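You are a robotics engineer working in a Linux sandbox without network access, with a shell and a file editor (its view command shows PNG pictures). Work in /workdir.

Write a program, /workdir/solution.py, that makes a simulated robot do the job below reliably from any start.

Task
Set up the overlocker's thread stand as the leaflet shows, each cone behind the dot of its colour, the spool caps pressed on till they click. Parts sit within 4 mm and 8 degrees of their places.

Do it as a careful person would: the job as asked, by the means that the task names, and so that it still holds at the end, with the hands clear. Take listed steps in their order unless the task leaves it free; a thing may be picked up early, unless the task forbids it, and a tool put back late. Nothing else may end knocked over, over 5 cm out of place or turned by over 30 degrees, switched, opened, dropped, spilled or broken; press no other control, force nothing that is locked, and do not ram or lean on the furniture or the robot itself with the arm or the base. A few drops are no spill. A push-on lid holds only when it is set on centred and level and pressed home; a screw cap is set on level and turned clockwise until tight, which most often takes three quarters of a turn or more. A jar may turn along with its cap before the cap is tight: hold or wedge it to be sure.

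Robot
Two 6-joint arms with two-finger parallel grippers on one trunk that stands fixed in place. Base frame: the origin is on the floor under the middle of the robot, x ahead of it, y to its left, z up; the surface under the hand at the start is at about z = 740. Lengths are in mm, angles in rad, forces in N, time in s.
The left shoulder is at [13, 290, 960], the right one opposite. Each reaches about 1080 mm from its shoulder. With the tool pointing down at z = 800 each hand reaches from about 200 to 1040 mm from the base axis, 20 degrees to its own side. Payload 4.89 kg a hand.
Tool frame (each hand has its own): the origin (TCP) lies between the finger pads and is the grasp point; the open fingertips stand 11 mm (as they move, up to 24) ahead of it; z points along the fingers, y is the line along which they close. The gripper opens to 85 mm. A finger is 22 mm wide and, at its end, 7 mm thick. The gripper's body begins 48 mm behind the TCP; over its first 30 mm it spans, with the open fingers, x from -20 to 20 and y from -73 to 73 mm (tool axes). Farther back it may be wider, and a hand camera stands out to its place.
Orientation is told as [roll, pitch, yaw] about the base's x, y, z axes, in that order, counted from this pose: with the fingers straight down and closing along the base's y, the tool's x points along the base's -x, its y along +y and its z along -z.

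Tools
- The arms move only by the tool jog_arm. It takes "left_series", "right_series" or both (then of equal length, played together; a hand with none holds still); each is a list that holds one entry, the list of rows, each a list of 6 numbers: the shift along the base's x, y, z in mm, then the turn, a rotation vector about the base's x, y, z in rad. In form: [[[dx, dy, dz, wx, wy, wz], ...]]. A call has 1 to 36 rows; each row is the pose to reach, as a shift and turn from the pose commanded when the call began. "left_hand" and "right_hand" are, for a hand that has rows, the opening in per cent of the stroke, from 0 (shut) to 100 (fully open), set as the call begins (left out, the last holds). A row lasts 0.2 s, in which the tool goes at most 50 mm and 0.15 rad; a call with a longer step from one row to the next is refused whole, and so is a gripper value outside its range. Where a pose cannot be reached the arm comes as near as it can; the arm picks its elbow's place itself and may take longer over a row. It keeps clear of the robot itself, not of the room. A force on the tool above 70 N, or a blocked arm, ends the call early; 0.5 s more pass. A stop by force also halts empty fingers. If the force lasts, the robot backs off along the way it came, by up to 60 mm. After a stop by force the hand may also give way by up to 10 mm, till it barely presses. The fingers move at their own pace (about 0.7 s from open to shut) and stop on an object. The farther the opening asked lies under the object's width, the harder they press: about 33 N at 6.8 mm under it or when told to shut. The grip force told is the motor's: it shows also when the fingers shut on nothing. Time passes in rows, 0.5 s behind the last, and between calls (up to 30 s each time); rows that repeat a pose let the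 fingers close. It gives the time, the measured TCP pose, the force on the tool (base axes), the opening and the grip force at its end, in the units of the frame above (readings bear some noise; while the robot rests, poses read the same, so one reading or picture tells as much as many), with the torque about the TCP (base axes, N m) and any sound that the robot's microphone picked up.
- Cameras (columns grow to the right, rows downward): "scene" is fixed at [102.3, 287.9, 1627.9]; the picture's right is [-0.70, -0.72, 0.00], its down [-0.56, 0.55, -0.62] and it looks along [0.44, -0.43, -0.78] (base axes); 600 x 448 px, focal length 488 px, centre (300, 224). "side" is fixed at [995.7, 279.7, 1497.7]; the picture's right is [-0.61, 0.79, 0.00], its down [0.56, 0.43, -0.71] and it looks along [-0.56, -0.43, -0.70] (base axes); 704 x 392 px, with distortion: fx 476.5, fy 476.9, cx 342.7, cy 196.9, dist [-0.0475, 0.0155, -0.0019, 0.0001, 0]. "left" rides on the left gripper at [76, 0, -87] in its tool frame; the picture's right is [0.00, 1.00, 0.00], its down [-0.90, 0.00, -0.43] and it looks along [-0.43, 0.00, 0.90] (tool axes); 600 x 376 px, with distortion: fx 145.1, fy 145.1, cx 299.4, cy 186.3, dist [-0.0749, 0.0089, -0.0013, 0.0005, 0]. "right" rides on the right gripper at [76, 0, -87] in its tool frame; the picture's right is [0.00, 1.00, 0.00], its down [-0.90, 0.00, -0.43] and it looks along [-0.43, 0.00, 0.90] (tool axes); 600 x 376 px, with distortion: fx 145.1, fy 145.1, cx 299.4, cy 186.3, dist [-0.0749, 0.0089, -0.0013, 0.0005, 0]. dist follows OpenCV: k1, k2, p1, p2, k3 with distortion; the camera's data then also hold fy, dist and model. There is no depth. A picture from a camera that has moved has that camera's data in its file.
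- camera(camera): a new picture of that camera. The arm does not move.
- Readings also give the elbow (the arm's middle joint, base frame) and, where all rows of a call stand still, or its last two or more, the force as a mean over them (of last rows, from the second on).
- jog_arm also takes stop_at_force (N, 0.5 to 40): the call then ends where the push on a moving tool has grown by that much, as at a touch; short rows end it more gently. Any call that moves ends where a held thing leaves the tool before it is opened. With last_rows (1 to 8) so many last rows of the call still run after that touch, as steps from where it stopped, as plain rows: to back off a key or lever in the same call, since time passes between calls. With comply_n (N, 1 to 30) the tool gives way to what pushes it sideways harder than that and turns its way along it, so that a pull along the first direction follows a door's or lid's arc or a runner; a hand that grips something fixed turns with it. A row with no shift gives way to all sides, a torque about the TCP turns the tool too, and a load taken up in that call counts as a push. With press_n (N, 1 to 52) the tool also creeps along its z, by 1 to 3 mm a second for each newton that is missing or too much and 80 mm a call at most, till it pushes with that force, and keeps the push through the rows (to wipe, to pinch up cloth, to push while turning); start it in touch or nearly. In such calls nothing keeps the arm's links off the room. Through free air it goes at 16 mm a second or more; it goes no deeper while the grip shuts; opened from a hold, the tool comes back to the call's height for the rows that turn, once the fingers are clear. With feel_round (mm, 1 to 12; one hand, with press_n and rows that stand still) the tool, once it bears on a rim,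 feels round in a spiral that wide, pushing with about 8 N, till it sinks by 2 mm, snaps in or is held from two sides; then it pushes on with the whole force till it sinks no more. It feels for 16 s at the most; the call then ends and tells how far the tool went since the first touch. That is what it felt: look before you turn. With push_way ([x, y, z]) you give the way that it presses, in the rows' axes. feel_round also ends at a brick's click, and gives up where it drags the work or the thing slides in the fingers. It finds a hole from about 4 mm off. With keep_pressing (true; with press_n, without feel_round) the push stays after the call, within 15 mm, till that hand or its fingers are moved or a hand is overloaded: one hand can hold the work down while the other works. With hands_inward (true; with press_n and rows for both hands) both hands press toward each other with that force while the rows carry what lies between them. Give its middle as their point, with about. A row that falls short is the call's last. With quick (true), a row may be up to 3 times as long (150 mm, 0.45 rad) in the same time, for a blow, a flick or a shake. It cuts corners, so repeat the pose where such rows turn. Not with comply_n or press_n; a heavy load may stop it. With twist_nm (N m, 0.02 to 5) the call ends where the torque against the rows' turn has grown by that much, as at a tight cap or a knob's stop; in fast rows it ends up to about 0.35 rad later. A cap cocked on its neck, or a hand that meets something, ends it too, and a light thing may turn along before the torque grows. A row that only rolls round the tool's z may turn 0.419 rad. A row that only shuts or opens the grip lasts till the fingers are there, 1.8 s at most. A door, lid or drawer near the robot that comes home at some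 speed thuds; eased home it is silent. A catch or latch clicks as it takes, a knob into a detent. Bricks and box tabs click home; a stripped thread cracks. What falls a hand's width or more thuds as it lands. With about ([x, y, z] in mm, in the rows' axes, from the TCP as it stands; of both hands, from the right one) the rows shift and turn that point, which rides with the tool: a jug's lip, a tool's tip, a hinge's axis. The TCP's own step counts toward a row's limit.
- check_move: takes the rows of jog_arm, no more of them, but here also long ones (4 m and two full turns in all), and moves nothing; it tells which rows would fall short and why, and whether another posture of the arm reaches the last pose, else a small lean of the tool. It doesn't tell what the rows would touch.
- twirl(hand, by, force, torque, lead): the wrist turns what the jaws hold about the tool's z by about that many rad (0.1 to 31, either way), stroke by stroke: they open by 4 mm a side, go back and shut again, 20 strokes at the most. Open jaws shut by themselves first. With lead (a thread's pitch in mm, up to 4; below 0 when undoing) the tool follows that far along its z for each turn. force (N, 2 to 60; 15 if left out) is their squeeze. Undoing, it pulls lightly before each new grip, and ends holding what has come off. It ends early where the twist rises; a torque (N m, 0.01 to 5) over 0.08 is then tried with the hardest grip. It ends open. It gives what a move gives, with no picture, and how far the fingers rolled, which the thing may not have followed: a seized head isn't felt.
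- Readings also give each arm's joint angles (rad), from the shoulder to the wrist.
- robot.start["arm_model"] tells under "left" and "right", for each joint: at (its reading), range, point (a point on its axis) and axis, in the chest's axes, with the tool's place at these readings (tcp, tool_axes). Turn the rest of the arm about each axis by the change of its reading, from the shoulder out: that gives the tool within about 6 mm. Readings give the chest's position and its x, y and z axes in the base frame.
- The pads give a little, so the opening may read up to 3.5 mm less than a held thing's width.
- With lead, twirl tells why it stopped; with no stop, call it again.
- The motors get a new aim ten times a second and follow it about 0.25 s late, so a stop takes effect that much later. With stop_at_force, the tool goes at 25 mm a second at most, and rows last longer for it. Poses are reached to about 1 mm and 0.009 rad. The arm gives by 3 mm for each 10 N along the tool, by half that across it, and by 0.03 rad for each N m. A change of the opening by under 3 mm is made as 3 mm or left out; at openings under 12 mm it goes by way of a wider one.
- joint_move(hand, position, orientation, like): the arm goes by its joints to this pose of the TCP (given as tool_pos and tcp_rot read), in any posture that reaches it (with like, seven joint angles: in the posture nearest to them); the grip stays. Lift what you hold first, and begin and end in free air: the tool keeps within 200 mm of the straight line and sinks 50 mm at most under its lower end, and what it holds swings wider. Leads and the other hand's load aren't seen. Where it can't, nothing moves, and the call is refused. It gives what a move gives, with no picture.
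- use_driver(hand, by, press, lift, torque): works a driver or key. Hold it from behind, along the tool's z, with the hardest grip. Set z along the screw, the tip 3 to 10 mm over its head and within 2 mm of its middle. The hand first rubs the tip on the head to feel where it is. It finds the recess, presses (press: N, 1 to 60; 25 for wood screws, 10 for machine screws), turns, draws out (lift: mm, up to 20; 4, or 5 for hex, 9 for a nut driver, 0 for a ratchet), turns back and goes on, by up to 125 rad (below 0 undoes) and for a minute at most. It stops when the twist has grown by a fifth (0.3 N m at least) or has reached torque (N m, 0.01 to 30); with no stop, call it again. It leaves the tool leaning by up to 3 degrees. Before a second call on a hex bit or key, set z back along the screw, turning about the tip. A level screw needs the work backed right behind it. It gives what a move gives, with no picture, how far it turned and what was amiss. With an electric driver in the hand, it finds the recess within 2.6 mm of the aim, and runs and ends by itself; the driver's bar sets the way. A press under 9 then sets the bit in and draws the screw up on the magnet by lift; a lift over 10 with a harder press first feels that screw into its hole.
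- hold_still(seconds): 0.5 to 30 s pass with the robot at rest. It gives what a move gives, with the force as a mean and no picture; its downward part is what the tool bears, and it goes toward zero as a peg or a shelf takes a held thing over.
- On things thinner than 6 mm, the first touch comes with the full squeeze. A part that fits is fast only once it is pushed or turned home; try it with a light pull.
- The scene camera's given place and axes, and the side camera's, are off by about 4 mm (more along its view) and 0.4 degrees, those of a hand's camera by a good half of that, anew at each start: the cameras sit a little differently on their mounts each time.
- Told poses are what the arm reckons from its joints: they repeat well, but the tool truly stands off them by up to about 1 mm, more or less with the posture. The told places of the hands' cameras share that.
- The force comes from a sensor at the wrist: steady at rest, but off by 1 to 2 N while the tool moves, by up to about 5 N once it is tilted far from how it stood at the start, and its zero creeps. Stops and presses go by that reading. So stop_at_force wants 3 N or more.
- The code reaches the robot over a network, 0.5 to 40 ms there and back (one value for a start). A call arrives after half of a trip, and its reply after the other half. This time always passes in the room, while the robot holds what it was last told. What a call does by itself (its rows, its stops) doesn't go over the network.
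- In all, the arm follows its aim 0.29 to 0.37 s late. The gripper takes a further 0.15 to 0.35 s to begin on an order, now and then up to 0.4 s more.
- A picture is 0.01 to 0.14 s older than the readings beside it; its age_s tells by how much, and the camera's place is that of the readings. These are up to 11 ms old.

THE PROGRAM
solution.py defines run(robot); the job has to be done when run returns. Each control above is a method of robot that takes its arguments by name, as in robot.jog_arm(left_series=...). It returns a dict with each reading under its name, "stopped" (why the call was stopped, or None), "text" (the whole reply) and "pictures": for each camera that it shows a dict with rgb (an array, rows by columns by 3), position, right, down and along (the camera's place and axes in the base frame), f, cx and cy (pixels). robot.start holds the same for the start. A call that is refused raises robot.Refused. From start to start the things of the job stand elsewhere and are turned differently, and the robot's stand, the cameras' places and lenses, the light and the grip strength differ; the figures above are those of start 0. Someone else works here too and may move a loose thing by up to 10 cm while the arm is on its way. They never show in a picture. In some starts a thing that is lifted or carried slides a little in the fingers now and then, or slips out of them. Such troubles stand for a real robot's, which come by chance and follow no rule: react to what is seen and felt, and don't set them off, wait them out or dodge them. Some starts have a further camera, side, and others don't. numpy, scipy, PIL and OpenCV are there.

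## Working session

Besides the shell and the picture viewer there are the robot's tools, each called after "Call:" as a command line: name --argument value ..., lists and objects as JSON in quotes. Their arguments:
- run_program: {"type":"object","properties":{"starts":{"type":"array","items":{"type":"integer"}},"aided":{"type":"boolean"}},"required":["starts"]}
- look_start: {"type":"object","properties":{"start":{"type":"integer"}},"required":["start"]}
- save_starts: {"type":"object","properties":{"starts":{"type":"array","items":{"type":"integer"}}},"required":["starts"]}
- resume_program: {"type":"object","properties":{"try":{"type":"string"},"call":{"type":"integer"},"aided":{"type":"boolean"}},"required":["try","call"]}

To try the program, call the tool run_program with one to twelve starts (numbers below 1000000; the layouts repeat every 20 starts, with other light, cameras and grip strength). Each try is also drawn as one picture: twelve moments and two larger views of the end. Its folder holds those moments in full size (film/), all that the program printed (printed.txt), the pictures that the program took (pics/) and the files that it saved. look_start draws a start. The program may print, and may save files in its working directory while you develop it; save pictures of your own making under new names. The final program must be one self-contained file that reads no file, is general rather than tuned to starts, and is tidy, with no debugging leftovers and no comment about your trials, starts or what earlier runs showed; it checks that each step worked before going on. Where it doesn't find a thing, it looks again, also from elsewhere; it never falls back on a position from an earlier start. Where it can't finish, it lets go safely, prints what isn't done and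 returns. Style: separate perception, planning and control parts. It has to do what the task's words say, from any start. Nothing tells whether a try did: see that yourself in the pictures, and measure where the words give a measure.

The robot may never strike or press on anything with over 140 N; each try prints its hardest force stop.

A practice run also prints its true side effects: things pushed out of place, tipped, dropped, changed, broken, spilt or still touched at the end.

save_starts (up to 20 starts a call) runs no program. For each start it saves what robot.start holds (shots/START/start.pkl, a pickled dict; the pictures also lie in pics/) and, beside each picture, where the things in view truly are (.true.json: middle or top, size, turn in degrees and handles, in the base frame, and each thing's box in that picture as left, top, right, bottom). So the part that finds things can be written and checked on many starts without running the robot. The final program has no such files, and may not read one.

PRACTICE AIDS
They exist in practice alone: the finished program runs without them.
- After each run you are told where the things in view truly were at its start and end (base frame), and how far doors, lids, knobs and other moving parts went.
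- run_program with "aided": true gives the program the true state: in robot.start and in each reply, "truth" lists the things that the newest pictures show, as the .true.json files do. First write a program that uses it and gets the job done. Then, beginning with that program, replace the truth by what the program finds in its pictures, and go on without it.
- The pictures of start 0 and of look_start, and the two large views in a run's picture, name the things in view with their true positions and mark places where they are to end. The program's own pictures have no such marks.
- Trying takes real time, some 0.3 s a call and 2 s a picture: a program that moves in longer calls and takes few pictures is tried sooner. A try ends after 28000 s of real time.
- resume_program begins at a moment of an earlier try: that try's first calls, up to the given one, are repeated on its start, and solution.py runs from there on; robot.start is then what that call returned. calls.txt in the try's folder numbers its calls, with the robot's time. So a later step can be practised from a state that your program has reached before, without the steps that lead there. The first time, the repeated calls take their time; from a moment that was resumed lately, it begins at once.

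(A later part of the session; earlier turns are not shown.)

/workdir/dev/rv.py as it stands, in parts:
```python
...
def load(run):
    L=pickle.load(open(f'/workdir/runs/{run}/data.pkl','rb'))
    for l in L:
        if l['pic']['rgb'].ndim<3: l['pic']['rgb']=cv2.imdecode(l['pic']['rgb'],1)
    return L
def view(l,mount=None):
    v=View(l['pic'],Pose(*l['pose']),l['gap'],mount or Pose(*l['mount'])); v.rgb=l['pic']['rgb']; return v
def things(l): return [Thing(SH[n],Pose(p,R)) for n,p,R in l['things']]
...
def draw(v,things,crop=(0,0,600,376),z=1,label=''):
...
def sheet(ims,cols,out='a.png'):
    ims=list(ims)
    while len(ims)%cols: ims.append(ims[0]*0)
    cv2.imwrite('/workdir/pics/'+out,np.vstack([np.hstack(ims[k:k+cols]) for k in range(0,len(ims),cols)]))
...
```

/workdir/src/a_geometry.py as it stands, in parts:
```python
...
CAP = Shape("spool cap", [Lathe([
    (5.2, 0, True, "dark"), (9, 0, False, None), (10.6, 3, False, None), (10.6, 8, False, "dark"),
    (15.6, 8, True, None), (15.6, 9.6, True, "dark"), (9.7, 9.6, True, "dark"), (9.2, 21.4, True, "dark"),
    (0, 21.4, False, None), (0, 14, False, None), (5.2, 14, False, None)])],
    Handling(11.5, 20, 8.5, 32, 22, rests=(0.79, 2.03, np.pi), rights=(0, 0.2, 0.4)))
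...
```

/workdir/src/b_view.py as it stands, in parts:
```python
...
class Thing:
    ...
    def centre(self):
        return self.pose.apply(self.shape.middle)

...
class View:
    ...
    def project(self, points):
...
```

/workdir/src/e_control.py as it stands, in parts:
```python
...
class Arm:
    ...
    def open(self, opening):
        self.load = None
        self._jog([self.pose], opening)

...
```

```bash
cd /workdir; awk '$1>535 && $1<660' runs/012_start0/log.txt | cut -c1-330 | grep -v "jog.*\] gap [0-9.]* $" | head -70; grep -B3 -A3 "slide_home.*\(spindle\|mast\).*False" runs/012_start[01]/log.txt | grep "short\|measure_load" | cut -c1-260
```

```text
538.5    pic 85
538.5 measure [spool cap@[ 550.1 -400.1  760. ] ax[  0   0 100] s0.63 (err [  0.1 -60.1  -0. ] tilt 0), [View, View, View], 1.50] -> True cpu0.1
541.7 pick [spool cap@[ 550.1 -400.1  760. ] ax[  0   0 100] s0.63 (err [  0.1 -60.1  -0. ] tilt 0), Plan lean 0.00 above True spot None, View] -> None cpu0.3
545.1    jog r 27 [451.4, -225.0, 820.8] [0.002, 0.003, 1.562] F [0.4, -0.1, -0.2] gap 0.0 ['stopped in row 14 (right hand): the held thing left the tool; the commanded pose is now the measured one']
545.1   ! attempt the spool cap slipped out of the right hand
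545.1 PRINT spool cap at +32 mm along the base: the spool cap slipped out of the right hand
552.3    pic 86
555.2    pic 87
558.2    pic 88
558.2 follow_base True base@[ 544.8 -140.5  761.2] ax[  0   0 100] s0.80 (err [-0.2 -0.5  0.2] tilt 0)
558.2 find_strays  -> [spool cap@[ 395.  -249.6  754.6] ax[ 4 64 77] s0.41 (err [-155.    90.4   -5.4] tilt 0), spool cap@[ 295.  -196.5  753. ] ax[ 45 -84 -30] s0.38 (err [-255.   143.5   -7. ] tilt 0), spool cap@[ 303.3 -210.   787. ] ax[-46 -45  76] s0.24 (err [-246.7  130.    27. ] tilt 0), spool cap@[ 302.  -186.6  787.3] a
565.4    pic 89
565.4 measure [spool cap@[ 394.8 -250.4  754.8] ax[-1 63 77] s0.38 (err [-155.2   89.6   -5.2] tilt 0), [View], 4] -> True cpu0.0
569.0    pic 90
569.0 measure [spool cap@[ 295.  -196.5  753. ] ax[ 45 -84 -30] s0.38 (err [-255.   143.5   -7. ] tilt 0), [View], 4] -> False cpu0.0
574.8    pic 91
578.0    pic 92
581.6    pic 93
581.6 follow_base True base@[ 546.7 -140.1  761.4] ax[  0   0 100] s0.68 (err [ 1.7 -0.1  0.4] tilt 0)
581.6 find_strays  -> [spool cap@[ 396.5 -250.3  756.4] ax[ 62 -30  73] s0.20 (err [-153.5   89.7   -3.6] tilt 0)] cpu3.0
592.5    pic 94
595.7    pic 95
599.2    pic 96
599.2 follow_base True base@[ 545.4 -139.5  761. ] ax[  0   0 100] s0.75 (err [0.4 0.5 0. ] tilt 0)
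599.2 find_strays  -> [] cpu3.3
614.3    pic 97
614.3 measure [spool cap@[ 303.3 -210.   787. ] ax[-46 -45  76] s0.24 (err [-246.7  130.    27. ] tilt 0), [View], 4] -> False cpu0.0
617.1    pic 98
617.1 measure [spool cap@[ 302.  -186.6  787.3] ax[ 60 -57 -56] s0.23 (err [-248.   153.4   27.3] tilt 0), [View], 4] -> False cpu0.0
620.7    pic 99
620.7 measure [spool cap@[ 396. -250.  758.] ax[ 65 -36  66] s0.47 (err [-154.   90.   -2.] tilt 0), [View], 4] -> True cpu0.0
620.7 locate [spool cap at +32 mm along the base] -> [spool cap@[ 396. -250.  758.] ax[ 65 -36  66] s0.47 (err [-154.   90.   -2.] tilt 0), View] cpu10.6
620.7    check right hand would fall short: row 3, 4, 5, 6, 7 (row 3: joint 6 at its end (1 is at the shoulder); short by 10.0 mm and 0.157 rad; another posture of the arm reaches the last pose)
620.7 plan  -> Plan lean 0.59 above True spot None cpu0.1
625.8    pic 100
625.8 measure [spool cap@[ 396. -250.  758.] ax[ 65 -36  66] s0.47 (err [-154.   90.   -2.] tilt 0), [View, View], 1.50] -> False cpu0.0
625.8   ! pick the spool cap has moved
625.8   ! attempt the spool cap has moved
625.8 PRINT spool cap at +32 mm along the base: the spool cap has moved
634.1    pic 101
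634.1 measure [spool cap@[ 396.  -250.1  759.2] ax[ 67 -38  63] s0.48 (err [-154.    89.9   -0.8] tilt 0), [View], 4] -> True cpu0.0
634.1 locate [spool cap at +32 mm along the base] -> [spool cap@[ 396.  -250.1  759.2] ax[ 67 -38  63] s0.48 (err [-154.    89.9   -0.8] tilt 0), View] cpu0.1
634.1    check right hand would fall short: row 3, 4, 5, 6, 7 (row 3: joint 6 at its end (1 is at the shoulder); short by 10.0 mm and 0.157 rad; another posture of the arm reaches the last pose)
634.1 plan  -> Plan lean 0.59 above True spot None cpu0.1
639.3    pic 102
639.3 measure [spool cap@[ 396.  -250.1  759.2] ax[ 67 -38  63] s0.48 (err [-154.    89.9   -0.8] tilt 0), [View, View], 1.50] -> False cpu0.0
639.3   ! pick the spool cap has moved
639.3   ! attempt the spool cap has moved
639.3 PRINT spool cap at +32 mm along the base: the spool cap has moved
647.7    pic 103
647.7 measure [spool cap@[ 395.8 -250.   760.7] ax[ 68 -39  62] s0.54 (err [-154.2   90.     0.7] tilt 0), [View], 4] -> True cpu0.0
647.7 locate [spool cap at +32 mm along the base] -> [spool cap@[ 395.8 -250.   760.7] ax[ 68 -39  62] s0.54 (err [-154.2   90.     0.7] tilt 0), View] cpu0.1
647.7    check right hand would fall short: row 3, 4, 5, 6, 7 (row 3: joint 6 at its end (1 is at the shoulder); short by 12.0 mm and 0.209 rad; another posture of the arm reaches the last pose)
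647.7 plan  -> Plan lean 0.39 above True spot None cpu0.1
653.0    pic 104
653.0 measure [spool cap@[ 396.1 -250.3  756.8] ax[ 65 -38  66] s0.44 (err [-153.9   89.7   -3.2] tilt 0), [View, View], 1.50] -> True cpu0.0
655.8    jog r 9 [410.8, -261.0, 781.5] [0.436, 0.393, 0.004] F [1.8, 1.4, 2.8] gap 42.2 ["stopped in row 9 (right hand): the force on the tool changed by as much as was asked; the commanded pose now lies on the row's line, as far along as the tool got"]
655.8   ! pick the fingers met something over the spool cap
655.8   ! attempt the fingers met something over the spool cap
655.8 PRINT spool cap at +32 mm along the base: the fingers met something over the spool cap
runs/012_start0/log.txt-149.1   short 15.3 spindle@[ 537.6 -235.4  818.7] ax[  1   0 100] s0.00 (err [ 0.6  2.6 -2.3] tilt 6)
runs/012_start0/log.txt-184.6   short 13.9 spindle@[ 536.6 -171.5  817.2] ax[  0   0 100] s0.00 (err [ 0.6  1.5 -3.8] tilt 6)
runs/012_start0/log.txt-1025.2   short 17.9 mast@[ 580.6 -139.8  848. ] ax[  0   0 100] s0.00 (err [ 0.6  2.2 -0. ] tilt 1)
runs/012_start0/log.txt-1031.0   short 17.7 mast@[ 580.5 -140.   847.8] ax[  0   0 100] s0.00 (err [ 0.5  2.  -0.2] tilt 1)
runs/012_start0/log.txt-1037.7   short 17.9 mast@[ 581.5 -140.8  848. ] ax[  0   0 100] s0.00 (err [ 0.5  2.2 -0. ] tilt 1)
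runs/012_start1/log.txt-151.7   short 14.6 spindle@[ 437.6 -187.7  818.3] ax[  0   0 100] s0.00 (err [-0.4  0.3 -2.7] tilt 6)
runs/012_start1/log.txt-186.7   short 14.5 spindle@[ 437.4 -122.1  818.2] ax[ -1   0 100] s0.00 (err [-0.6  0.9 -2.8] tilt 6)
runs/012_start1/log.txt-218.2   short 14.1 spindle@[437.9 -59.  817.7] ax[  0   0 100] s0.00 (err [-0.1  1.  -3.3] tilt 7)
runs/012_start1/log.txt-224.3   short 16.2 spindle@[437.1 -58.4 819.8] ax[  0   0 100] s0.00 (err [ 0.1 -1.4 -1.2] tilt 1)
runs/012_start1/log.txt-638.3   short 16.8 mast@[481.7 -91.3 847.3] ax[  0   0 100] s0.00 (err [ 0.7 -0.3 -0.7] tilt 1)
runs/012_start1/log.txt-645.7   short 17.1 mast@[481.2 -90.5 847.5] ax[  0   0 100] s0.00 (err [ 0.2  0.5 -0.5] tilt 1)
runs/012_start1/log.txt-652.6   short 17.2 mast@[481.1 -92.3 847.6] ax[  1   0 100] s0.00 (err [ 0.1  0.7 -0.4] tilt 1)
```

```bash
cd /workdir; cat > /tmp/t.py <<'EOF'
exec(open('/workdir/dev/rv.py').read())
L=load('012_start0')
ims=[]
for i in (88,89,99,100,103,104):
    v=view(L[i]); c=v.project(np.array([396.,-250,760])).astype(int); crop=(c[0]-35,c[1]-35,c[0]+35,c[1]+35)
    T=[t for t in things(L[i]) if t.shape is CAP and abs(t.centre[0]-396)<10]
    ims+=[draw(v,[],crop,4,i),draw(v,T,crop,4,i)]
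sheet(ims[::2]+ims[1::2],6)
EOF
python /tmp/t.py; awk '$1>135 && $1<160' runs/012_start0/log.txt | cut -c1-200
```

```text
137.4    jog l 12 [595.7, 225.4, 829.7] [0.002, -0.007, -1.576] F [-0.3, 1.0, 0.4] gap 26.3 
137.4    pic 18
137.4 measure [spindle@[595.2 225.3 795.8] ax[  0   1 100] s0.77 (err [ 0.2  0.3 -1.2] tilt 0), [View, View, View], 1.50] -> True cpu0.1
138.8    jog l 1 [595.7, 225.4, 829.5] [0.002, -0.007, -1.567] F [0.2, 0.9, 0.3] gap 10.0 
140.3    jog l 4 [595.2, 225.5, 861.6] [0.002, -0.007, -1.567] F [0.0, 0.7, -0.7] gap 10.0 
140.3 pick [spindle@[595.2 225.3 795.8] ax[  0   1 100] s0.77 (err [  0.2   0.3 -33.2] tilt 0), Plan lean 0.00 above True spot None, View] -> None cpu0.3
146.0    jog l 25 [537.3, -235.7, 877.3] [0.0, 0.002, -1.576] F [0.0, 0.6, -0.3] gap 10.0 
146.0    pic 19
146.0 measure_load [View, spindle@[ 537.3 -235.5  843.4] ax[  0   0 100] s0.00 (err [ 0.3  0.5 -1.6] tilt 0)] -> spindle@[ 537.3 -232.9  842.6] ax[  0 -11  99] s0.49 (err [ 0.3  3.1 -2.4] tilt 0) cpu0
146.0 follow_base True base@[ 545.4 -139.5  761.3] ax[  0   0 100] s0.92 (err [0.4 0.5 0.3] tilt 0)
147.6    jog l 4 [537.8, -234.5, 864.5] [-0.004, -0.11, -1.567] F [0.1, 0.6, -0.5] gap 10.0 
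149.1    jog l 8 [537.8, -234.3, 853.5] [-0.005, -0.111, -1.567] F [0.0, 0.5, 1.0] gap 10.0 ["stopped in row 5 (left hand): the force on the tool changed by as much as was asked; the commanded pose no
149.1 slide_home [spindle at -96 mm along the base, 755.39] -> False cpu0.0
149.1   short 15.3 spindle@[ 537.6 -235.4  818.7] ax[  1   0 100] s0.00 (err [ 0.6  2.6 -2.3] tilt 6)
150.1    jog l 2 [537.6, -234.2, 863.4] [-0.004, -0.11, -1.567] F [0.2, 0.5, -0.7] gap 10.0 
152.0    jog l 6 [536.8, -234.9, 878.0] [0.002, -0.117, -1.576] F [0.4, 0.9, -0.8] gap 10.0 
152.0    pic 20
152.0 measure_load [View, spindle@[ 536.9 -236.2  843.2] ax[  0   0 100] s0.00 (err [ 0.9  2.8 -2.8] tilt 6)] -> spindle@[ 536.8 -239.1  844.9] ax[ 0 13 99] s0.48 (err [ 0.8 -0.1 -1.1] tilt 6) cpu0.1
152.0 follow_base True base@[ 545.4 -139.6  761.4] ax[  0   0 100] s0.91 (err [0.4 0.4 0.4] tilt 0)
153.6    jog l 4 [537.2, -234.7, 863.2] [0.002, 0.018, -1.569] F [-0.4, 1.4, -0.6] gap 10.0 
155.1    jog l 4 [537.7, -235.8, 862.9] [0.002, 0.005, -1.569] F [-0.1, 0.4, -0.6] gap 10.0 
156.5    jog l 4 [537.2, -236.0, 862.7] [0.001, 0.014, -1.576] F [0.3, 0.7, 0.0] gap 10.0 
158.7    jog l 8 [537.0, -236.0, 835.4] [0.001, 0.014, -1.576] F [0.0, 1.0, -0.1] gap 10.0 ["stopped in row 8 (left hand): the force on the tool changed by as much as was asked; the commanded pose now
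158.7 slide_home [spindle at -96 mm along the base, 755.39] -> True cpu0.0
158.7   short -1.4 spindle@[ 537.  -235.8  802. ] ax[  0   0 100] s0.00 (err [-0.   0.2 -1. ] tilt 0)
159.9    jog l 1 [537.0, -236.0, 835.4] [0.001, 0.014, -1.576] F [-0.2, 1.1, -0.9] gap 27.8 
```

View /workdir/pics/a.png

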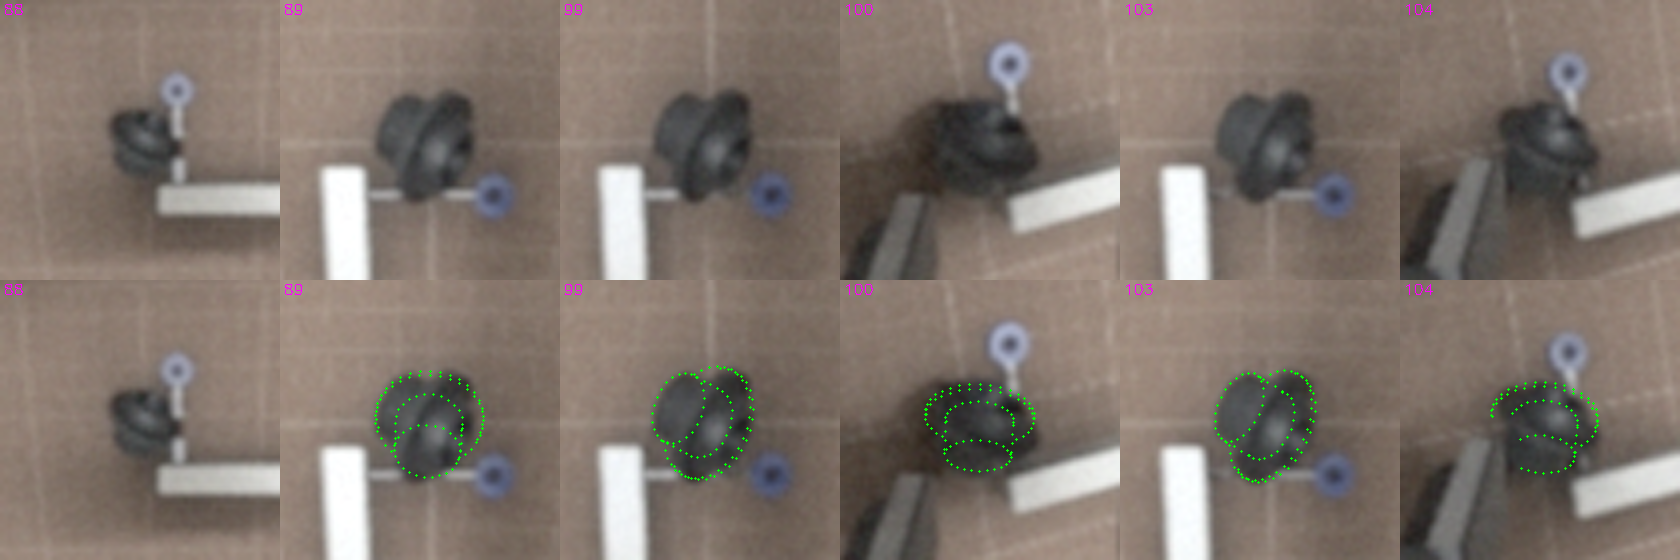

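```bash
cd /workdir; for s in 0 1 2; do grep "mast" runs/012_start$s/log.txt | grep "measure\|short" | cut -c1-210; done; echo; awk '$1>190 && $1<420' runs/012_start2/log.txt | grep -v "   pic\|jog.*\] gap [0-9.]* $\|changed by as much"| cut -c1-330  | head -60
```

```text
1006.2 measure [mast@[595.5  46.4 824.1] ax[  0  -1 100] s0.59 (err [0.5 1.4 0.1] tilt 0), [View], 4] -> True cpu0.0
1008.4 measure [mast@[595.4  46.9 824.1] ax[ -1  -2 100] s0.57 (err [0.4 1.9 0.1] tilt 0), [View, View], 1.50] -> True cpu0.0
1013.0 measure [mast@[595.1  47.1 824.1] ax[  0  -1 100] s0.57 (err [0.1 2.1 0.1] tilt 0), [View, View, View], 1.50] -> True cpu0.1
1019.3 measure_load [View, mast@[ 580.8 -138.7  870.3] ax[  0   0 100] s0.00 (err [0.8 2.3 0.3] tilt 1)] -> mast@[ 580.7 -138.7  870.2] ax[  0   0 100] s0.80 (err [0.7 2.3 0.2] tilt 1) cpu0.1
1025.2   short 17.9 mast@[ 580.6 -139.8  848. ] ax[  0   0 100] s0.00 (err [ 0.6  2.2 -0. ] tilt 1)
1028.1 measure_load [View, mast@[ 581.5 -139.1  870.3] ax[  0   0 100] s0.00 (err [0.5 1.9 0.3] tilt 1)] -> mast@[ 581.4 -139.1  870.2] ax[  0   0 100] s0.85 (err [0.4 1.9 0.2] tilt 1) cpu0.1
1031.0   short 17.7 mast@[ 580.5 -140.   847.8] ax[  0   0 100] s0.00 (err [ 0.5  2.  -0.2] tilt 1)
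1037.7   short 17.9 mast@[ 581.5 -140.8  848. ] ax[  0   0 100] s0.00 (err [ 0.5  2.2 -0. ] tilt 1)
1042.3   short -0.1 mast@[ 581.9 -137.8  830. ] ax[  0   0 100] s0.00 (err [ 0.9  2.2 -0. ] tilt 1)
620.6 measure [mast@[495.   95.6 823.9] ax[  0  -1 100] s0.55 (err [-0.   0.6 -0.1] tilt 0), [View], 4] -> True cpu0.0
622.9 measure [mast@[494.9  95.9 824. ] ax[  0  -2 100] s0.59 (err [-0.1  0.9 -0. ] tilt 0), [View, View], 1.50] -> True cpu0.0
627.6 measure [mast@[495.   95.7 823.9] ax[  0  -2 100] s0.59 (err [-0.   0.7 -0.1] tilt 0), [View, View, View], 1.50] -> True cpu0.1
633.8 measure_load [View, mast@[481.6 -91.  870.3] ax[ -1   0 100] s0.00 (err [-0.4  0.   0.3] tilt 1)] -> mast@[481.7 -91.1 869.9] ax[ -1   0 100] s0.82 (err [-0.3 -0.1 -0.1] tilt 1) cpu0.1
638.3   short 16.8 mast@[481.7 -91.3 847.3] ax[  0   0 100] s0.00 (err [ 0.7 -0.3 -0.7] tilt 1)
641.2 measure_load [View, mast@[481.  -90.8 870.6] ax[  0   0 100] s0.00 (err [-0.   0.2 -0.4] tilt 1)] -> mast@[481.1 -90.9 870.7] ax[  0   0 100] s0.83 (err [ 0.1  0.1 -0.3] tilt 1) cpu0.1
645.7   short 17.1 mast@[481.2 -90.5 847.5] ax[  0   0 100] s0.00 (err [ 0.2  0.5 -0.5] tilt 1)
652.6   short 17.2 mast@[481.1 -92.3 847.6] ax[  1   0 100] s0.00 (err [ 0.1  0.7 -0.4] tilt 1)
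660.2   short -0.8 mast@[481.6 -89.5 829.6] ax[  1   0 100] s0.00 (err [ 0.6 -0.5 -0.4] tilt 1)
993.5 measure [mast@[493.3  46.8 824.9] ax[  0  -1 100] s0.55 (err [-1.7  1.8  0.9] tilt 0), [View], 4] -> True cpu0.0
995.8 measure [mast@[493.4  47.1 824.9] ax[  0  -1 100] s0.58 (err [-1.6  2.1  0.9] tilt 0), [View, View], 1.50] -> True cpu0.0
999.0 measure [mast@[493.6  47.2 824.7] ax[  0  -1 100] s0.57 (err [-1.4  2.2  0.7] tilt 0), [View, View, View], 1.50] -> True cpu0.1
1005.7 measure_load [View, mast@[ 467.9 -157.2  870.5] ax[  0  -1 100] s0.00 (err [-1.1  1.8  0.5] tilt 0)] -> mast@[ 467.6 -157.2  870.3] ax[  0  -1 100] s0.84 (err [-1.4  1.8  0.3] tilt 0) cpu0.1
1011.7   short 17.8 mast@[ 468.2 -157.3  848.1] ax[  0   0 100] s0.00 (err [-0.8  1.7  0.1] tilt 1)
1014.7 measure_load [View, mast@[ 468.1 -157.7  869.7] ax[  0  -1 100] s0.00 (err [-0.9  2.3  0.7] tilt 0)] -> mast@[ 467.9 -157.7  869.6] ax[  0  -1 100] s0.85 (err [-1.1  2.3  0.6] tilt 0) cpu0.1
1020.7   short 19.5 mast@[ 467.9 -157.1  849.7] ax[  0  -1 100] s0.00 (err [-1.1  1.9  1.7] tilt 0)
1027.5   short 19.3 mast@[ 468.6 -159.4  849.5] ax[ -1  -1 100] s0.00 (err [-0.4  1.6  1.5] tilt 1)
1032.2   short 1.5 mast@[ 468.  -155.5  831.7] ax[  0   0 100] s0.00 (err [-1.   2.5  1.7] tilt 0)

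194.5 slide_home [spindle at -32 mm along the base, 754.98] -> True cpu0.0
194.5   short -1.6 spindle@[ 433.3 -198.9  801.4] ax[  0   0 100] s0.00 (err [ 0.3  0.1 -1.6] tilt 0)
197.1 check_seated [spindle at -32 mm along the base] -> True cpu0.1
197.1 attempt [spindle at -32 mm along the base] -> True cpu0.8
201.5 measure [spindle@[494.2 135.4 797.1] ax[  0   0 100] s0.94 (err [-0.8  0.4  0.1] tilt 0), [View], 4] -> True cpu0.0
201.5 locate [spindle at +32 mm along the base] -> [spindle@[494.2 135.4 797.1] ax[  0   0 100] s0.94 (err [-0.8  0.4  0.1] tilt 0), View] cpu0.1
201.5 plan  -> Plan lean 0.00 above True spot None cpu0.1
204.3 measure [spindle@[494.2 135.2 796.6] ax[  0   1 100] s0.74 (err [-0.8  0.2 -0.4] tilt 0), [View, View], 1.50] -> True cpu0.1
207.5 measure [spindle@[494.5 135.  795.8] ax[ -1   1 100] s0.72 (err [-0.5  0.  -1.2] tilt 0), [View, View, View], 1.50] -> True cpu0.1
210.7 pick [spindle@[494.5 135.  795.8] ax[ -1   1 100] s0.72 (err [  0.5   0.  -34.2] tilt 0), Plan lean 0.00 above True spot None, View] -> None cpu0.3
214.8 measure_load [View, spindle@[ 417.9 -136.8  842.8] ax[  0  -1 100] s0.00 (err [-0.1  0.2 -1.2] tilt 1)] -> spindle@[ 417.8 -136.9  843.2] ax[  0   0 100] s0.45 (err [-0.2  0.1 -0.8] tilt 1) cpu0.1
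214.8 follow_base True base@[ 433.2 -166.   761. ] ax[  0   0 100] s0.91 (err [-0.8  0.  -0. ] tilt 0)
218.7 slide_home [spindle at +32 mm along the base, 755.01] -> True cpu0.0
218.7   short -1.0 spindle@[ 418.2 -137.4  802.1] ax[  0   0 100] s0.00 (err [ 0.2 -0.4 -0.9] tilt 1)
221.5 check_seated [spindle at +32 mm along the base] -> True cpu0.1
221.5 attempt [spindle at +32 mm along the base] -> True cpu0.8
225.2 measure [spindle@[494.4  90.4 797.5] ax[  0   0 100] s0.94 (err [-0.6  0.4  0.5] tilt 0), [View], 4] -> True cpu0.0
225.2 locate [spindle at +96 mm along the base] -> [spindle@[494.4  90.4 797.5] ax[  0   0 100] s0.94 (err [-0.6  0.4  0.5] tilt 0), View] cpu0.1
225.2 plan  -> Plan lean 0.00 above True spot None cpu0.1
228.1 measure [spindle@[494.3  90.4 797. ] ax[  0   1 100] s0.75 (err [-0.7  0.4 -0. ] tilt 0), [View, View], 1.50] -> True cpu0.1
232.8 measure [spindle@[494.6  90.1 796.1] ax[ -1   1 100] s0.72 (err [-0.4  0.1 -0.9] tilt 0), [View, View, View], 1.50] -> True cpu0.1
236.0 pick [spindle@[494.6  90.1 796.1] ax[ -1   1 100] s0.72 (err [  0.6   0.1 -33.9] tilt 0), Plan lean 0.00 above True spot None, View] -> None cpu0.3
240.5 measure_load [View, spindle@[403.2 -74.7 842.7] ax[  0   0 100] s0.00 (err [ 0.2 -0.7 -1.3] tilt 1)] -> spindle@[402.6 -72.4 840. ] ax[  2 -11  99] s0.56 (err [-0.4  1.6 -4. ] tilt 1) cpu0.1
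240.5 follow_base True base@[ 433.  -165.9  761. ] ax[  0   0 100] s0.91 (err [-1.   0.1 -0. ] tilt 0)
243.8 slide_home [spindle at +96 mm along the base, 755.09] -> False cpu0.0
243.8   short 14.0 spindle@[402.9 -74.6 817.1] ax[  0   0 100] s0.00 (err [-0.1  1.4 -3.9] tilt 5)
246.8 measure_load [View, spindle@[402.7 -74.6 843.3] ax[  0   0 100] s0.00 (err [-0.3  1.4 -3.7] tilt 5)] -> spindle@[403.8 -79.8 829.4] ax[-5 21 98] s0.58 (err [  0.8  -3.8 -17.6] tilt 5) cpu0.1
246.8 follow_base True base@[ 432.8 -165.7  761. ] ax[  0   0 100] s0.91 (err [-1.2  0.3 -0. ] tilt 0)
253.9 slide_home [spindle at +96 mm along the base, 755.07] -> True cpu0.0
253.9   short -0.8 spindle@[402.9 -75.1 802.3] ax[  0   0 100] s0.00 (err [ -0.1  -0.1 -18.7] tilt 7)
260.7 check_seated [spindle at +96 mm along the base] -> False cpu0.2
260.7   ! attempt the spindle does not show in its seat
260.7 PRINT spindle at +96 mm along the base: the spindle does not show in its seat
272.5 follow_base True base@[ 433.4 -165.6  760.8] ax[  0   0 100] s0.88 (err [-0.6  0.4 -0.2] tilt 0)
272.5 find_pushed  -> P[493.9 135.  750.1] z[  0   0 100] y[  0 100   0] cpu1.1
272.5 find_strays  -> [] cpu3.8
288.4 follow_base True base@[ 433.2 -165.7  760.4] ax[  0   0 100] s0.83 (err [-0.8  0.3 -0.6] tilt 0)
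288.4 find_pushed  -> P[493.7 135.3 749.4] z[  0   0 100] y[  0 100   0] cpu1.0
288.4 find_strays  -> [] cpu4.4
308.3 follow_base True base@[ 433.4 -165.3  761.4] ax[  0   0 100] s0.77 (err [-0.6  0.7  0.4] tilt 0)
308.3 find_pushed  -> P[493.6 136.5 750.3] z[  0   0 100] y[  0 100   0] cpu1.1
308.3 find_strays  -> [] cpu4.5
308.3   ! locate no spindle was found
308.3   ! attempt no spindle was found
308.3 PRINT spindle at +96 mm along the base: no spindle was found
325.3 follow_base True base@[ 434.8 -165.9  761.4] ax[  0   0 100] s0.87 (err [0.8 0.1 0.4] tilt 0)
325.3 find_pushed  -> P[494.3 134.7 750.6] z[  0   0 100] y[  0 100   0] cpu1.1
325.3 find_strays  -> [] cpu3.8
342.0 follow_base True base@[ 433.3 -165.6  762. ] ax[  0   0 100] s0.77 (err [-0.7  0.4  1. ] tilt 0)
342.0 find_pushed  -> P[493.3 135.7 750.9] z[  0   0 100] y[  0 100   0] cpu1.1
342.0 find_strays  -> [] cpu4.2
361.8 follow_base True base@[ 433.2 -165.3  760.9] ax[  0   0 100] s0.82 (err [-0.8  0.7 -0.1] tilt 0)
361.8 find_pushed  -> P[493.6 135.2 749.7] z[  0   0 100] y[  0 100   0] cpu0.9
361.8 find_strays  -> [] cpu3.9
361.8   ! locate no spindle was found
361.8   ! attempt no spindle was found
361.8 PRINT spindle at +96 mm along the base: no spindle was found
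377.9 follow_base True base@[ 433.4 -165.6  761. ] ax[  0   0 100] s0.88 (err [-0.6  0.4  0. ] tilt 0)
377.9 find_pushed  -> P[493.9 134.8 750.1] z[  0   0 100] y[  0 100   0] cpu1.0
377.9 find_strays  -> [] cpu3.5
```

```bash
cd /workdir; grep PRINT runs/012_start5/log.txt | head -8; awk '$1>125 && $1<480' runs/012_start5/log.txt | grep -v "   pic\|jog.*\] gap [0-9.]* $\|changed by as much\|plan  ->\|locate\|pick \[\|follow_base True\|attempt .*True"| cut -c1-250  | grep -v "measure .*True" | head -70
```

```text
927.0 PRINT spool cap at -32 mm along the base: the right arm fell short
985.8 PRINT spool cap at -32 mm along the base: no spool cap was found
1368.5 PRINT spool cap at -32 mm along the base: the spool cap does not go into its seat
1779.0 PRINT spool cap at -32 mm along the base: the spool cap does not go into its seat
1842.2 PRINT spool cap at -32 mm along the base: no spool cap was found
1900.9 PRINT spool cap at -32 mm along the base: no spool cap was found
1962.4 PRINT spool cap at -32 mm along the base: no spool cap was found
2024.7 PRINT spool cap at -32 mm along the base: no spool cap was found
146.3 measure_load [View, spindle@[ 537.9 -136.5  843.6] ax[  0   0 100] s0.00 (err [-0.1 -1.5 -0.4] tilt 1)] -> spindle@[ 537.9 -134.2  841.8] ax[  0 -11  99] s0.63 (err [-0.1  0.8 -2.2] tilt 1) cpu0.1
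149.4 slide_home [spindle at -96 mm along the base, 755.28] -> False cpu0.0
149.4   short 14.9 spindle@[ 537.7 -136.6  818.1] ax[  0   0 100] s0.00 (err [-0.3  0.4 -2.9] tilt 5)
152.4 measure_load [View, spindle@[ 537.7 -136.5  844. ] ax[  0   0 100] s0.00 (err [-0.3  0.5 -3. ] tilt 6)] -> spindle@[ 537.8 -139.2  845.8] ax[ 0 12 99] s0.59 (err [-0.2 -2.2 -1.2] tilt 6) cpu0.1
157.0 slide_home [spindle at -96 mm along the base, 755.30] -> False cpu0.0
157.0   short 16.6 spindle@[ 537.7 -136.8  819.9] ax[  0   0 100] s0.00 (err [-0.3 -1.8 -1.1] tilt 1)
161.8 slide_home [spindle at -96 mm along the base, 755.30] -> True cpu0.0
161.8   short -1.4 spindle@[ 537.6 -138.5  801.9] ax[  0  -1 100] s0.00 (err [ 0.6 -2.5 -1.1] tilt 1)
164.5 check_seated [spindle at -96 mm along the base] -> True cpu0.1
183.5 measure_load [View, spindle@[537.6 -72.5 843.4] ax[  0   0 100] s0.00 (err [-0.4 -1.5 -0.6] tilt 0)] -> spindle@[537.6 -70.1 840.8] ax[  0 -11  99] s0.64 (err [-0.4  0.9 -3.2] tilt 0) cpu0.1
186.7 slide_home [spindle at -32 mm along the base, 755.29] -> False cpu0.0
186.7   short 13.9 spindle@[538.7 -73.  817.1] ax[  0   0 100] s0.00 (err [-0.3 -0.  -3.9] tilt 6)
189.6 measure_load [View, spindle@[538.2 -72.6 843.5] ax[  0   0 100] s0.00 (err [ 0.2  0.4 -3.5] tilt 6)] -> spindle@[538.3 -75.5 846.2] ax[ 0 12 99] s0.71 (err [ 0.3 -2.5 -0.8] tilt 6) cpu0.1
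192.7 slide_home [spindle at -32 mm along the base, 755.35] -> False cpu0.0
192.7   short 16.1 spindle@[537.4 -72.7 819.5] ax[  0   0 100] s0.00 (err [-0.6 -2.7 -1.5] tilt 1)
197.5 slide_home [spindle at -32 mm along the base, 755.35] -> True cpu0.0
197.5   short -1.8 spindle@[537.8 -74.6 801.6] ax[  1   0 100] s0.00 (err [-0.2 -2.6 -1.4] tilt 1)
200.5 check_seated [spindle at -32 mm along the base] -> True cpu0.1
218.0 measure_load [View, spindle@[537.7  -8.9 843.4] ax[  0   1 100] s0.00 (err [-0.3 -1.9 -1.6] tilt 0)] -> spindle@[537.8  -8.8 844. ] ax[  0   1 100] s0.53 (err [-0.2 -1.8 -1. ] tilt 0) cpu0.1
223.3 slide_home [spindle at +32 mm along the base, 755.39] -> True cpu0.0
223.3   short -1.1 spindle@[537.6  -8.9 802.3] ax[  0   0 100] s0.00 (err [-0.4 -1.9 -0.7] tilt 0)
226.3 check_seated [spindle at +32 mm along the base] -> True cpu0.1
242.3 measure_load [View, spindle@[538.4  55.3 843.4] ax[  0   0 100] s0.00 (err [ 0.4 -1.7 -0.6] tilt 1)] -> spindle@[538.4  57.7 841.4] ax[  0 -11  99] s0.66 (err [ 0.4  0.7 -2.6] tilt 1) cpu0.1
245.5 slide_home [spindle at +96 mm along the base, 755.42] -> False cpu0.0
245.5   short 14.3 spindle@[538.1  55.2 817.7] ax[  0   0 100] s0.00 (err [ 0.1  1.2 -3.3] tilt 6)
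248.5 measure_load [View, spindle@[537.7  55.8 843.1] ax[  0   0 100] s0.00 (err [-0.3  0.8 -2.9] tilt 6)] -> spindle@[537.8  53.  845.1] ax[ 0 12 99] s0.71 (err [-0.2 -2.  -0.9] tilt 6) cpu0.1
253.1 slide_home [spindle at +96 mm along the base, 755.42] -> False cpu0.0
253.1   short 16.2 spindle@[537.9  55.3 819.6] ax[  0  -1 100] s0.00 (err [-0.1 -1.7 -1.4] tilt 1)
257.9 slide_home [spindle at +96 mm along the base, 755.42] -> True cpu0.0
257.9   short -1.7 spindle@[537.6  53.7 801.7] ax[  0   0 100] s0.00 (err [ 0.6 -1.3 -1.3] tilt 1)
260.6 check_seated [spindle at +96 mm along the base] -> True cpu0.1
285.4 measure_load [View, cone holder@[538.   55.3 886.4] ax[  0  -1 100] s0.00 (err [0.  0.3 0.4] tilt 0)] -> cone holder@[538.1  55.3 885.9] ax[  0  -1 100] s0.45 (err [ 0.1  0.3 -0.1] tilt 0) cpu0.1
291.6 slide_home [cone holder at +96 mm along the base, 773.48] -> True cpu0.0
291.6   short -0.7 cone holder@[538.   56.1 785.8] ax[  0   0 100] s0.00 (err [-0.   0.1 -0.2] tilt 0)
294.6 check_seated [cone holder at +96 mm along the base] -> True cpu0.1
314.1 measure_load [View, cone holder@[537.1  -8.1 886.9] ax[  0   0 100] s0.00 (err [ 0.1 -0.1  0.9] tilt 0)] -> cone holder@[537.2  -8.1 886.1] ax[  0   0 100] s0.52 (err [ 0.2 -0.1  0.1] tilt 0) cpu0.1
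320.3 slide_home [cone holder at +32 mm along the base, 773.40] -> True cpu0.0
320.3   short -0.4 cone holder@[538.2  -7.6 786. ] ax[  0   0 100] s0.00 (err [0.2 0.4 0. ] tilt 0)
323.5 check_seated [cone holder at +32 mm along the base] -> True cpu0.1
346.4 measure_load [View, cone holder@[536.5 -71.9 886.6] ax[  0  -1 100] s0.00 (err [ 0.5 -1.9 -4.4] tilt 13)] -> cone holder@[536.5 -71.9 890.3] ax[  0  -1 100] s0.31 (err [ 0.5 -1.9 -0.7] tilt 13) cpu0.1
349.4 slide_home [cone holder at -32 mm along the base, 773.41] -> False cpu0.0
349.4   short 77.8 cone holder@[538.3 -71.9 864.2] ax[  0   0 100] s0.00 (err [ 0.3 -1.9 -0.8] tilt 13)
352.4 measure_load [View, cone holder@[538.2 -72.  886.5] ax[  0   0 100] s0.00 (err [ 1.2 -2.  -0.5] tilt 13)] -> cone holder@[538.2 -72.  887.6] ax[  1   0 100] s0.32 (err [ 1.2 -2.   0.6] tilt 13) cpu0.1
357.2 slide_home [cone holder at -32 mm along the base, 773.46] -> False cpu0.0
357.2   short 67.3 cone holder@[537.5 -70.4 853.8] ax[  0   0 100] s0.00 (err [ 0.5 -1.4  0.8] tilt 13)
361.0 slide_home [cone holder at -32 mm along the base, 773.46] -> False cpu0.0
361.0   short 80.7 cone holder@[537.  -69.4 867.2] ax[  0   0 100] s0.00 (err [ 1.  -1.4  0.2] tilt 13)
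367.7 slide_home [cone holder at -32 mm along the base, 773.46] -> False cpu0.0
367.7   short 82.2 cone holder@[538.8 -72.8 868.7] ax[  0  -1 100] s0.00 (err [ 0.8 -1.8  0.7] tilt 13)
376.8 slide_home [cone holder at -32 mm along the base, 773.46] -> False cpu0.0
376.8   short 18.9 cone holder@[536.7 -70.8 805.4] ax[  0   0 100] s0.00 (err [ 0.7 -1.8  0.4] tilt 13)
382.7 slide_home [cone holder at -32 mm along the base, 773.46] -> False cpu0.0
382.7   short 76.1 cone holder@[539.9 -71.3 862.6] ax[  0   0 100] s0.00 (err [ 0.9 -2.3  0.6] tilt 13)
393.4 slide_home [cone holder at -32 mm along the base, 773.46] -> False cpu0.0
393.4   short 19.2 cone holder@[538.2 -72.3 805.7] ax[  0   0 100] s0.00 (err [ 1.2 -1.3  0.7] tilt 13)
402.9 slide_home [cone holder at -32 mm along the base, 773.46] -> False cpu0.0
402.9   short 19.3 cone holder@[538.8 -69.9 805.7] ax[  0   0 100] s0.00 (err [ 0.8 -1.9  0.7] tilt 13)
406.2 measure_load [View, cone holder@[537.5 -71.7 886.8] ax[  0   0 100] s0.00 (err [ 0.5 -1.7  0.8] tilt 13)] -> cone holder@[537.6 -71.9 891.2] ax[  0   0 100] s0.33 (err [ 0.6 -1.9  5.2] tilt 13) cpu0.1
415.9 slide_home [cone holder at -32 mm along the base, 773.48] -> False cpu0.0
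415.9   short 18.5 cone holder@[537.5 -68.6 805. ] ax[  0   0 100] s0.00 (err [ 0.5 -1.6  5. ] tilt 13)
424.0 slide_home [cone holder at -32 mm along the base, 773.48] -> False cpu0.0
424.0   short 18.4 cone holder@[540.  -74.1 804.9] ax[  0   0 100] s0.00 (err [ 1.  -2.1  4.9] tilt 13)
432.1 slide_home [cone holder at -32 mm along the base, 773.48] -> False cpu0.0
432.1   short 18.3 cone holder@[536.3 -70.  804.8] ax[  0   0 100] s0.00 (err [ 1.3 -2.   4.8] tilt 12)
440.2 slide_home [cone holder at -32 mm along the base, 773.48] -> False cpu0.0
440.2   short 18.1 cone holder@[540.8 -73.1 804.6] ax[  0   0 100] s0.00 (err [ 0.8 -2.1  4.6] tilt 12)
448.2 slide_home [cone holder at -32 mm along the base, 773.48] -> False cpu0.0
448.2   short 18.5 cone holder@[538.7 -68.4 804.9] ax[ -1   0 100] s0.00 (err [ 0.7 -1.4  4.9] tilt 13)
456.3 slide_home [cone holder at -32 mm along the base, 773.48] -> False cpu0.0
456.3   short 18.4 cone holder@[538.8 -74.2 804.9] ax[  0  -1 100] s0.00 (err [ 0.8 -2.2  4.9] tilt 12)
```

```bash
cd /workdir; awk '$1>324 && $1<347' runs/012_start5/log.txt | cut -c1-200;  awk '$1>125 && $1<146' runs/012_start5/log.txt | grep measure | cut -c1-200; grep calibrate runs/012_start*/log.txt | sed 's/calibrate.*-> //' | cut -c1-200;  awk '$1>456 && $1<620' runs/012_start5/log.txt | grep "short\|check_seated\|PRINT" | cut -c1-150 | head
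```

```text
328.5    jog r 21 [328.1, -224.1, 849.2] [0.004, 0.001, 1.573] F [-0.6, 0.6, 0.4] gap 43.5 
328.5    pic 49
328.5 measure [cone holder@[ 327.6 -300.   758.4] ax[-29  12  95] s0.57 (err [ 0.6  1.  -1.6] tilt 21), [View], 4] -> True cpu0.0
328.5 locate [cone holder at -32 mm along the base] -> [cone holder@[ 327.6 -300.   758.4] ax[-29  12  95] s0.57 (err [ 0.6  1.  -1.6] tilt 21), View] cpu0.1
328.5 plan  -> Plan lean -0.20 above True spot None cpu0.1
333.2    jog r 19 [324.3, -297.1, 817.0] [-0.084, -0.105, -0.131] F [-1.2, 0.0, -0.2] gap 43.5 
333.2    pic 50
333.2 measure [cone holder@[ 327.4 -300.1  760.2] ax[-30  13  94] s0.51 (err [0.4 0.9 0.2] tilt 21), [View, View], 1.50] -> True cpu0.1
334.8    jog r 4 [323.4, -297.4, 819.8] [-0.089, -0.122, -0.131] F [-0.7, 0.6, -0.1] gap 43.5 
337.3    jog r 9 [324.1, -297.8, 778.8] [-0.091, -0.122, -0.131] F [-0.1, -0.5, 0.7] gap 43.5 
337.3    pic 51
337.3 measure [cone holder@[ 327.1 -300.   759.6] ax[-33  14  93] s0.47 (err [ 0.1  1.  -0.4] tilt 21), [View, View, View], 1.50] -> True cpu0.1
339.4    jog r 1 [324.0, -297.5, 779.4] [-0.089, -0.122, -0.131] F [-1.1, 0.8, 3.6] gap 20.9 
340.9    jog r 4 [323.9, -297.8, 803.2] [-0.09, -0.122, -0.131] F [-0.7, 0.1, 0.1] gap 20.4 
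340.9 pick [cone holder@[ 327.1 -300.   759.6] ax[-33  14  93] s0.47 (err [  1.1   0.  -26.4] tilt 8), Plan lean -0.20 above True spot None, View] -> None cpu0.3
346.4    jog r 24 [534.7, -68.9, 905.8] [-0.005, 0.227, 2.091] F [-1.0, 1.0, -0.2] gap 20.4 
346.4    pic 52
346.4 measure_load [View, cone holder@[536.5 -71.9 886.6] ax[  0  -1 100] s0.00 (err [ 0.5 -1.9 -4.4] tilt 13)] -> cone holder@[536.5 -71.9 890.3] ax[  0  -1 100] s0.31 (err [ 0.5 -1.9 -0.7] tilt 13) 
346.4 follow_base True base@[546.  -39.9 761.4] ax[  0   0 100] s0.82 (err [1.  0.1 0.4] tilt 0)
131.3 measure [spindle@[596.  324.4 797.2] ax[  0   0 100] s0.94 (err [ 1.  -0.6  0.2] tilt 0), [View], 4] -> True cpu0.0
134.0 measure [spindle@[596.1 324.4 796.5] ax[  0   1 100] s0.82 (err [ 1.1 -0.6 -0.5] tilt 0), [View, View], 1.50] -> True cpu0.1
137.2 measure [spindle@[596.1 324.1 796. ] ax[  0   1 100] s0.81 (err [ 1.1 -0.9 -1. ] tilt 0), [View, View, View], 1.50] -> True cpu0.1
runs/012_start0/log.txt:78.2 [base@[ 544.7 -140.   760.8] ax[  0   0 100] s0.86 (err [-0.3 -0.  -0.2] tilt 0), P[-0.1  1.8 -0.4] z[  0   0 100] y[  0 100   0]] cpu0.1
runs/012_start0/log.txt:103.0 [base@[ 545.3 -139.5  761.3] ax[  0   0 100] s0.88 (err [0.3 0.5 0.3] tilt 0), P[ 1.2  0.9 -2. ] z[  0   0 100] y[  0 100   0]] cpu0.1
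runs/012_start1/log.txt:79.1 [base@[444.7 -90.2 761.1] ax[  0   0 100] s0.91 (err [-0.3 -0.2  0.1] tilt 0), P[0.3 1.  2.9] z[  0   0 100] y[  0 100   0]] cpu0.1
runs/012_start1/log.txt:103.3 [base@[445.3 -90.7 761.6] ax[  0   0 100] s0.91 (err [ 0.3 -0.7  0.6] tilt 0), P[-0.7 -0.2 -3. ] z[  0   0 100] y[  0 100   0]] cpu0.1
runs/012_start2/log.txt:81.5 [base@[ 434.3 -166.   761.7] ax[  0   0 100] s0.90 (err [ 0.3 -0.   0.7] tilt 0), P[-0.2 -0.6 -0.2] z[  0   0 100] y[  0 100   0]] cpu0.1
runs/012_start2/log.txt:105.8 [base@[ 433.4 -165.6  760.9] ax[  0   0 100] s0.91 (err [-0.6  0.4 -0.1] tilt 0), P[-0.7  2.7 -2.3] z[  0   0 100] y[  0 100   0]] cpu0.1
runs/012_start5/log.txt:78.5 [base@[545.  -40.1 761.4] ax[  0   0 100] s0.90 (err [ 0.  -0.1  0.4] tilt 0), P[ 1.7 -0.4  3.3] z[  0   0 100] y[  0 100   0]] cpu0.1
runs/012_start5/log.txt:103.5 [base@[545.8 -40.4 761.2] ax[  0   0 100] s0.90 (err [ 0.8 -0.4  0.2] tilt 0), P[ 0.  -0.4 -0.1] z[  0   0 100] y[  0 100   0]] cpu0.1
456.3   short 18.4 cone holder@[538.8 -74.2 804.9] ax[  0  -1 100] s0.00 (err [ 0.8 -2.2  4.9] tilt 12)
464.3   short 18.7 cone holder@[536.4 -72.7 805.1] ax[ -1   0 100] s0.00 (err [ 1.4 -1.7  5.1] tilt 13)
473.8   short 18.3 cone holder@[541.1 -70.5 804.8] ax[  1   0 100] s0.00 (err [ 1.1 -1.5  4.8] tilt 12)
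484.4   short 11.9 cone holder@[538.6 -71.8 798.4] ax[  0   0 100] s0.00 (err [ 1.6 -1.8  2.4] tilt 1)
492.6 check_seated [cone holder at -32 mm along the base] -> True cpu0.2
519.0   short 0.5 cone holder@[ 537.9 -135.4  787. ] ax[  0  -1 100] s0.00 (err [-0.1 -0.4  1. ] tilt 0)
522.0 check_seated [cone holder at -96 mm along the base] -> True cpu0.1
553.2   short 1.1 blue cone@[ 538.6 -137.   811.6] ax[  0   0 100] s0.00 (err [-0.4 -1.   1.6] tilt 1)
556.1 check_seated [blue cone at -96 mm along the base] -> True cpu0.1
582.0   short 28.2 red cone@[538.3 -73.  838.7] ax[  0   0 100] s0.00 (err [ 0.3 -1.  -0.3] tilt 4)
```

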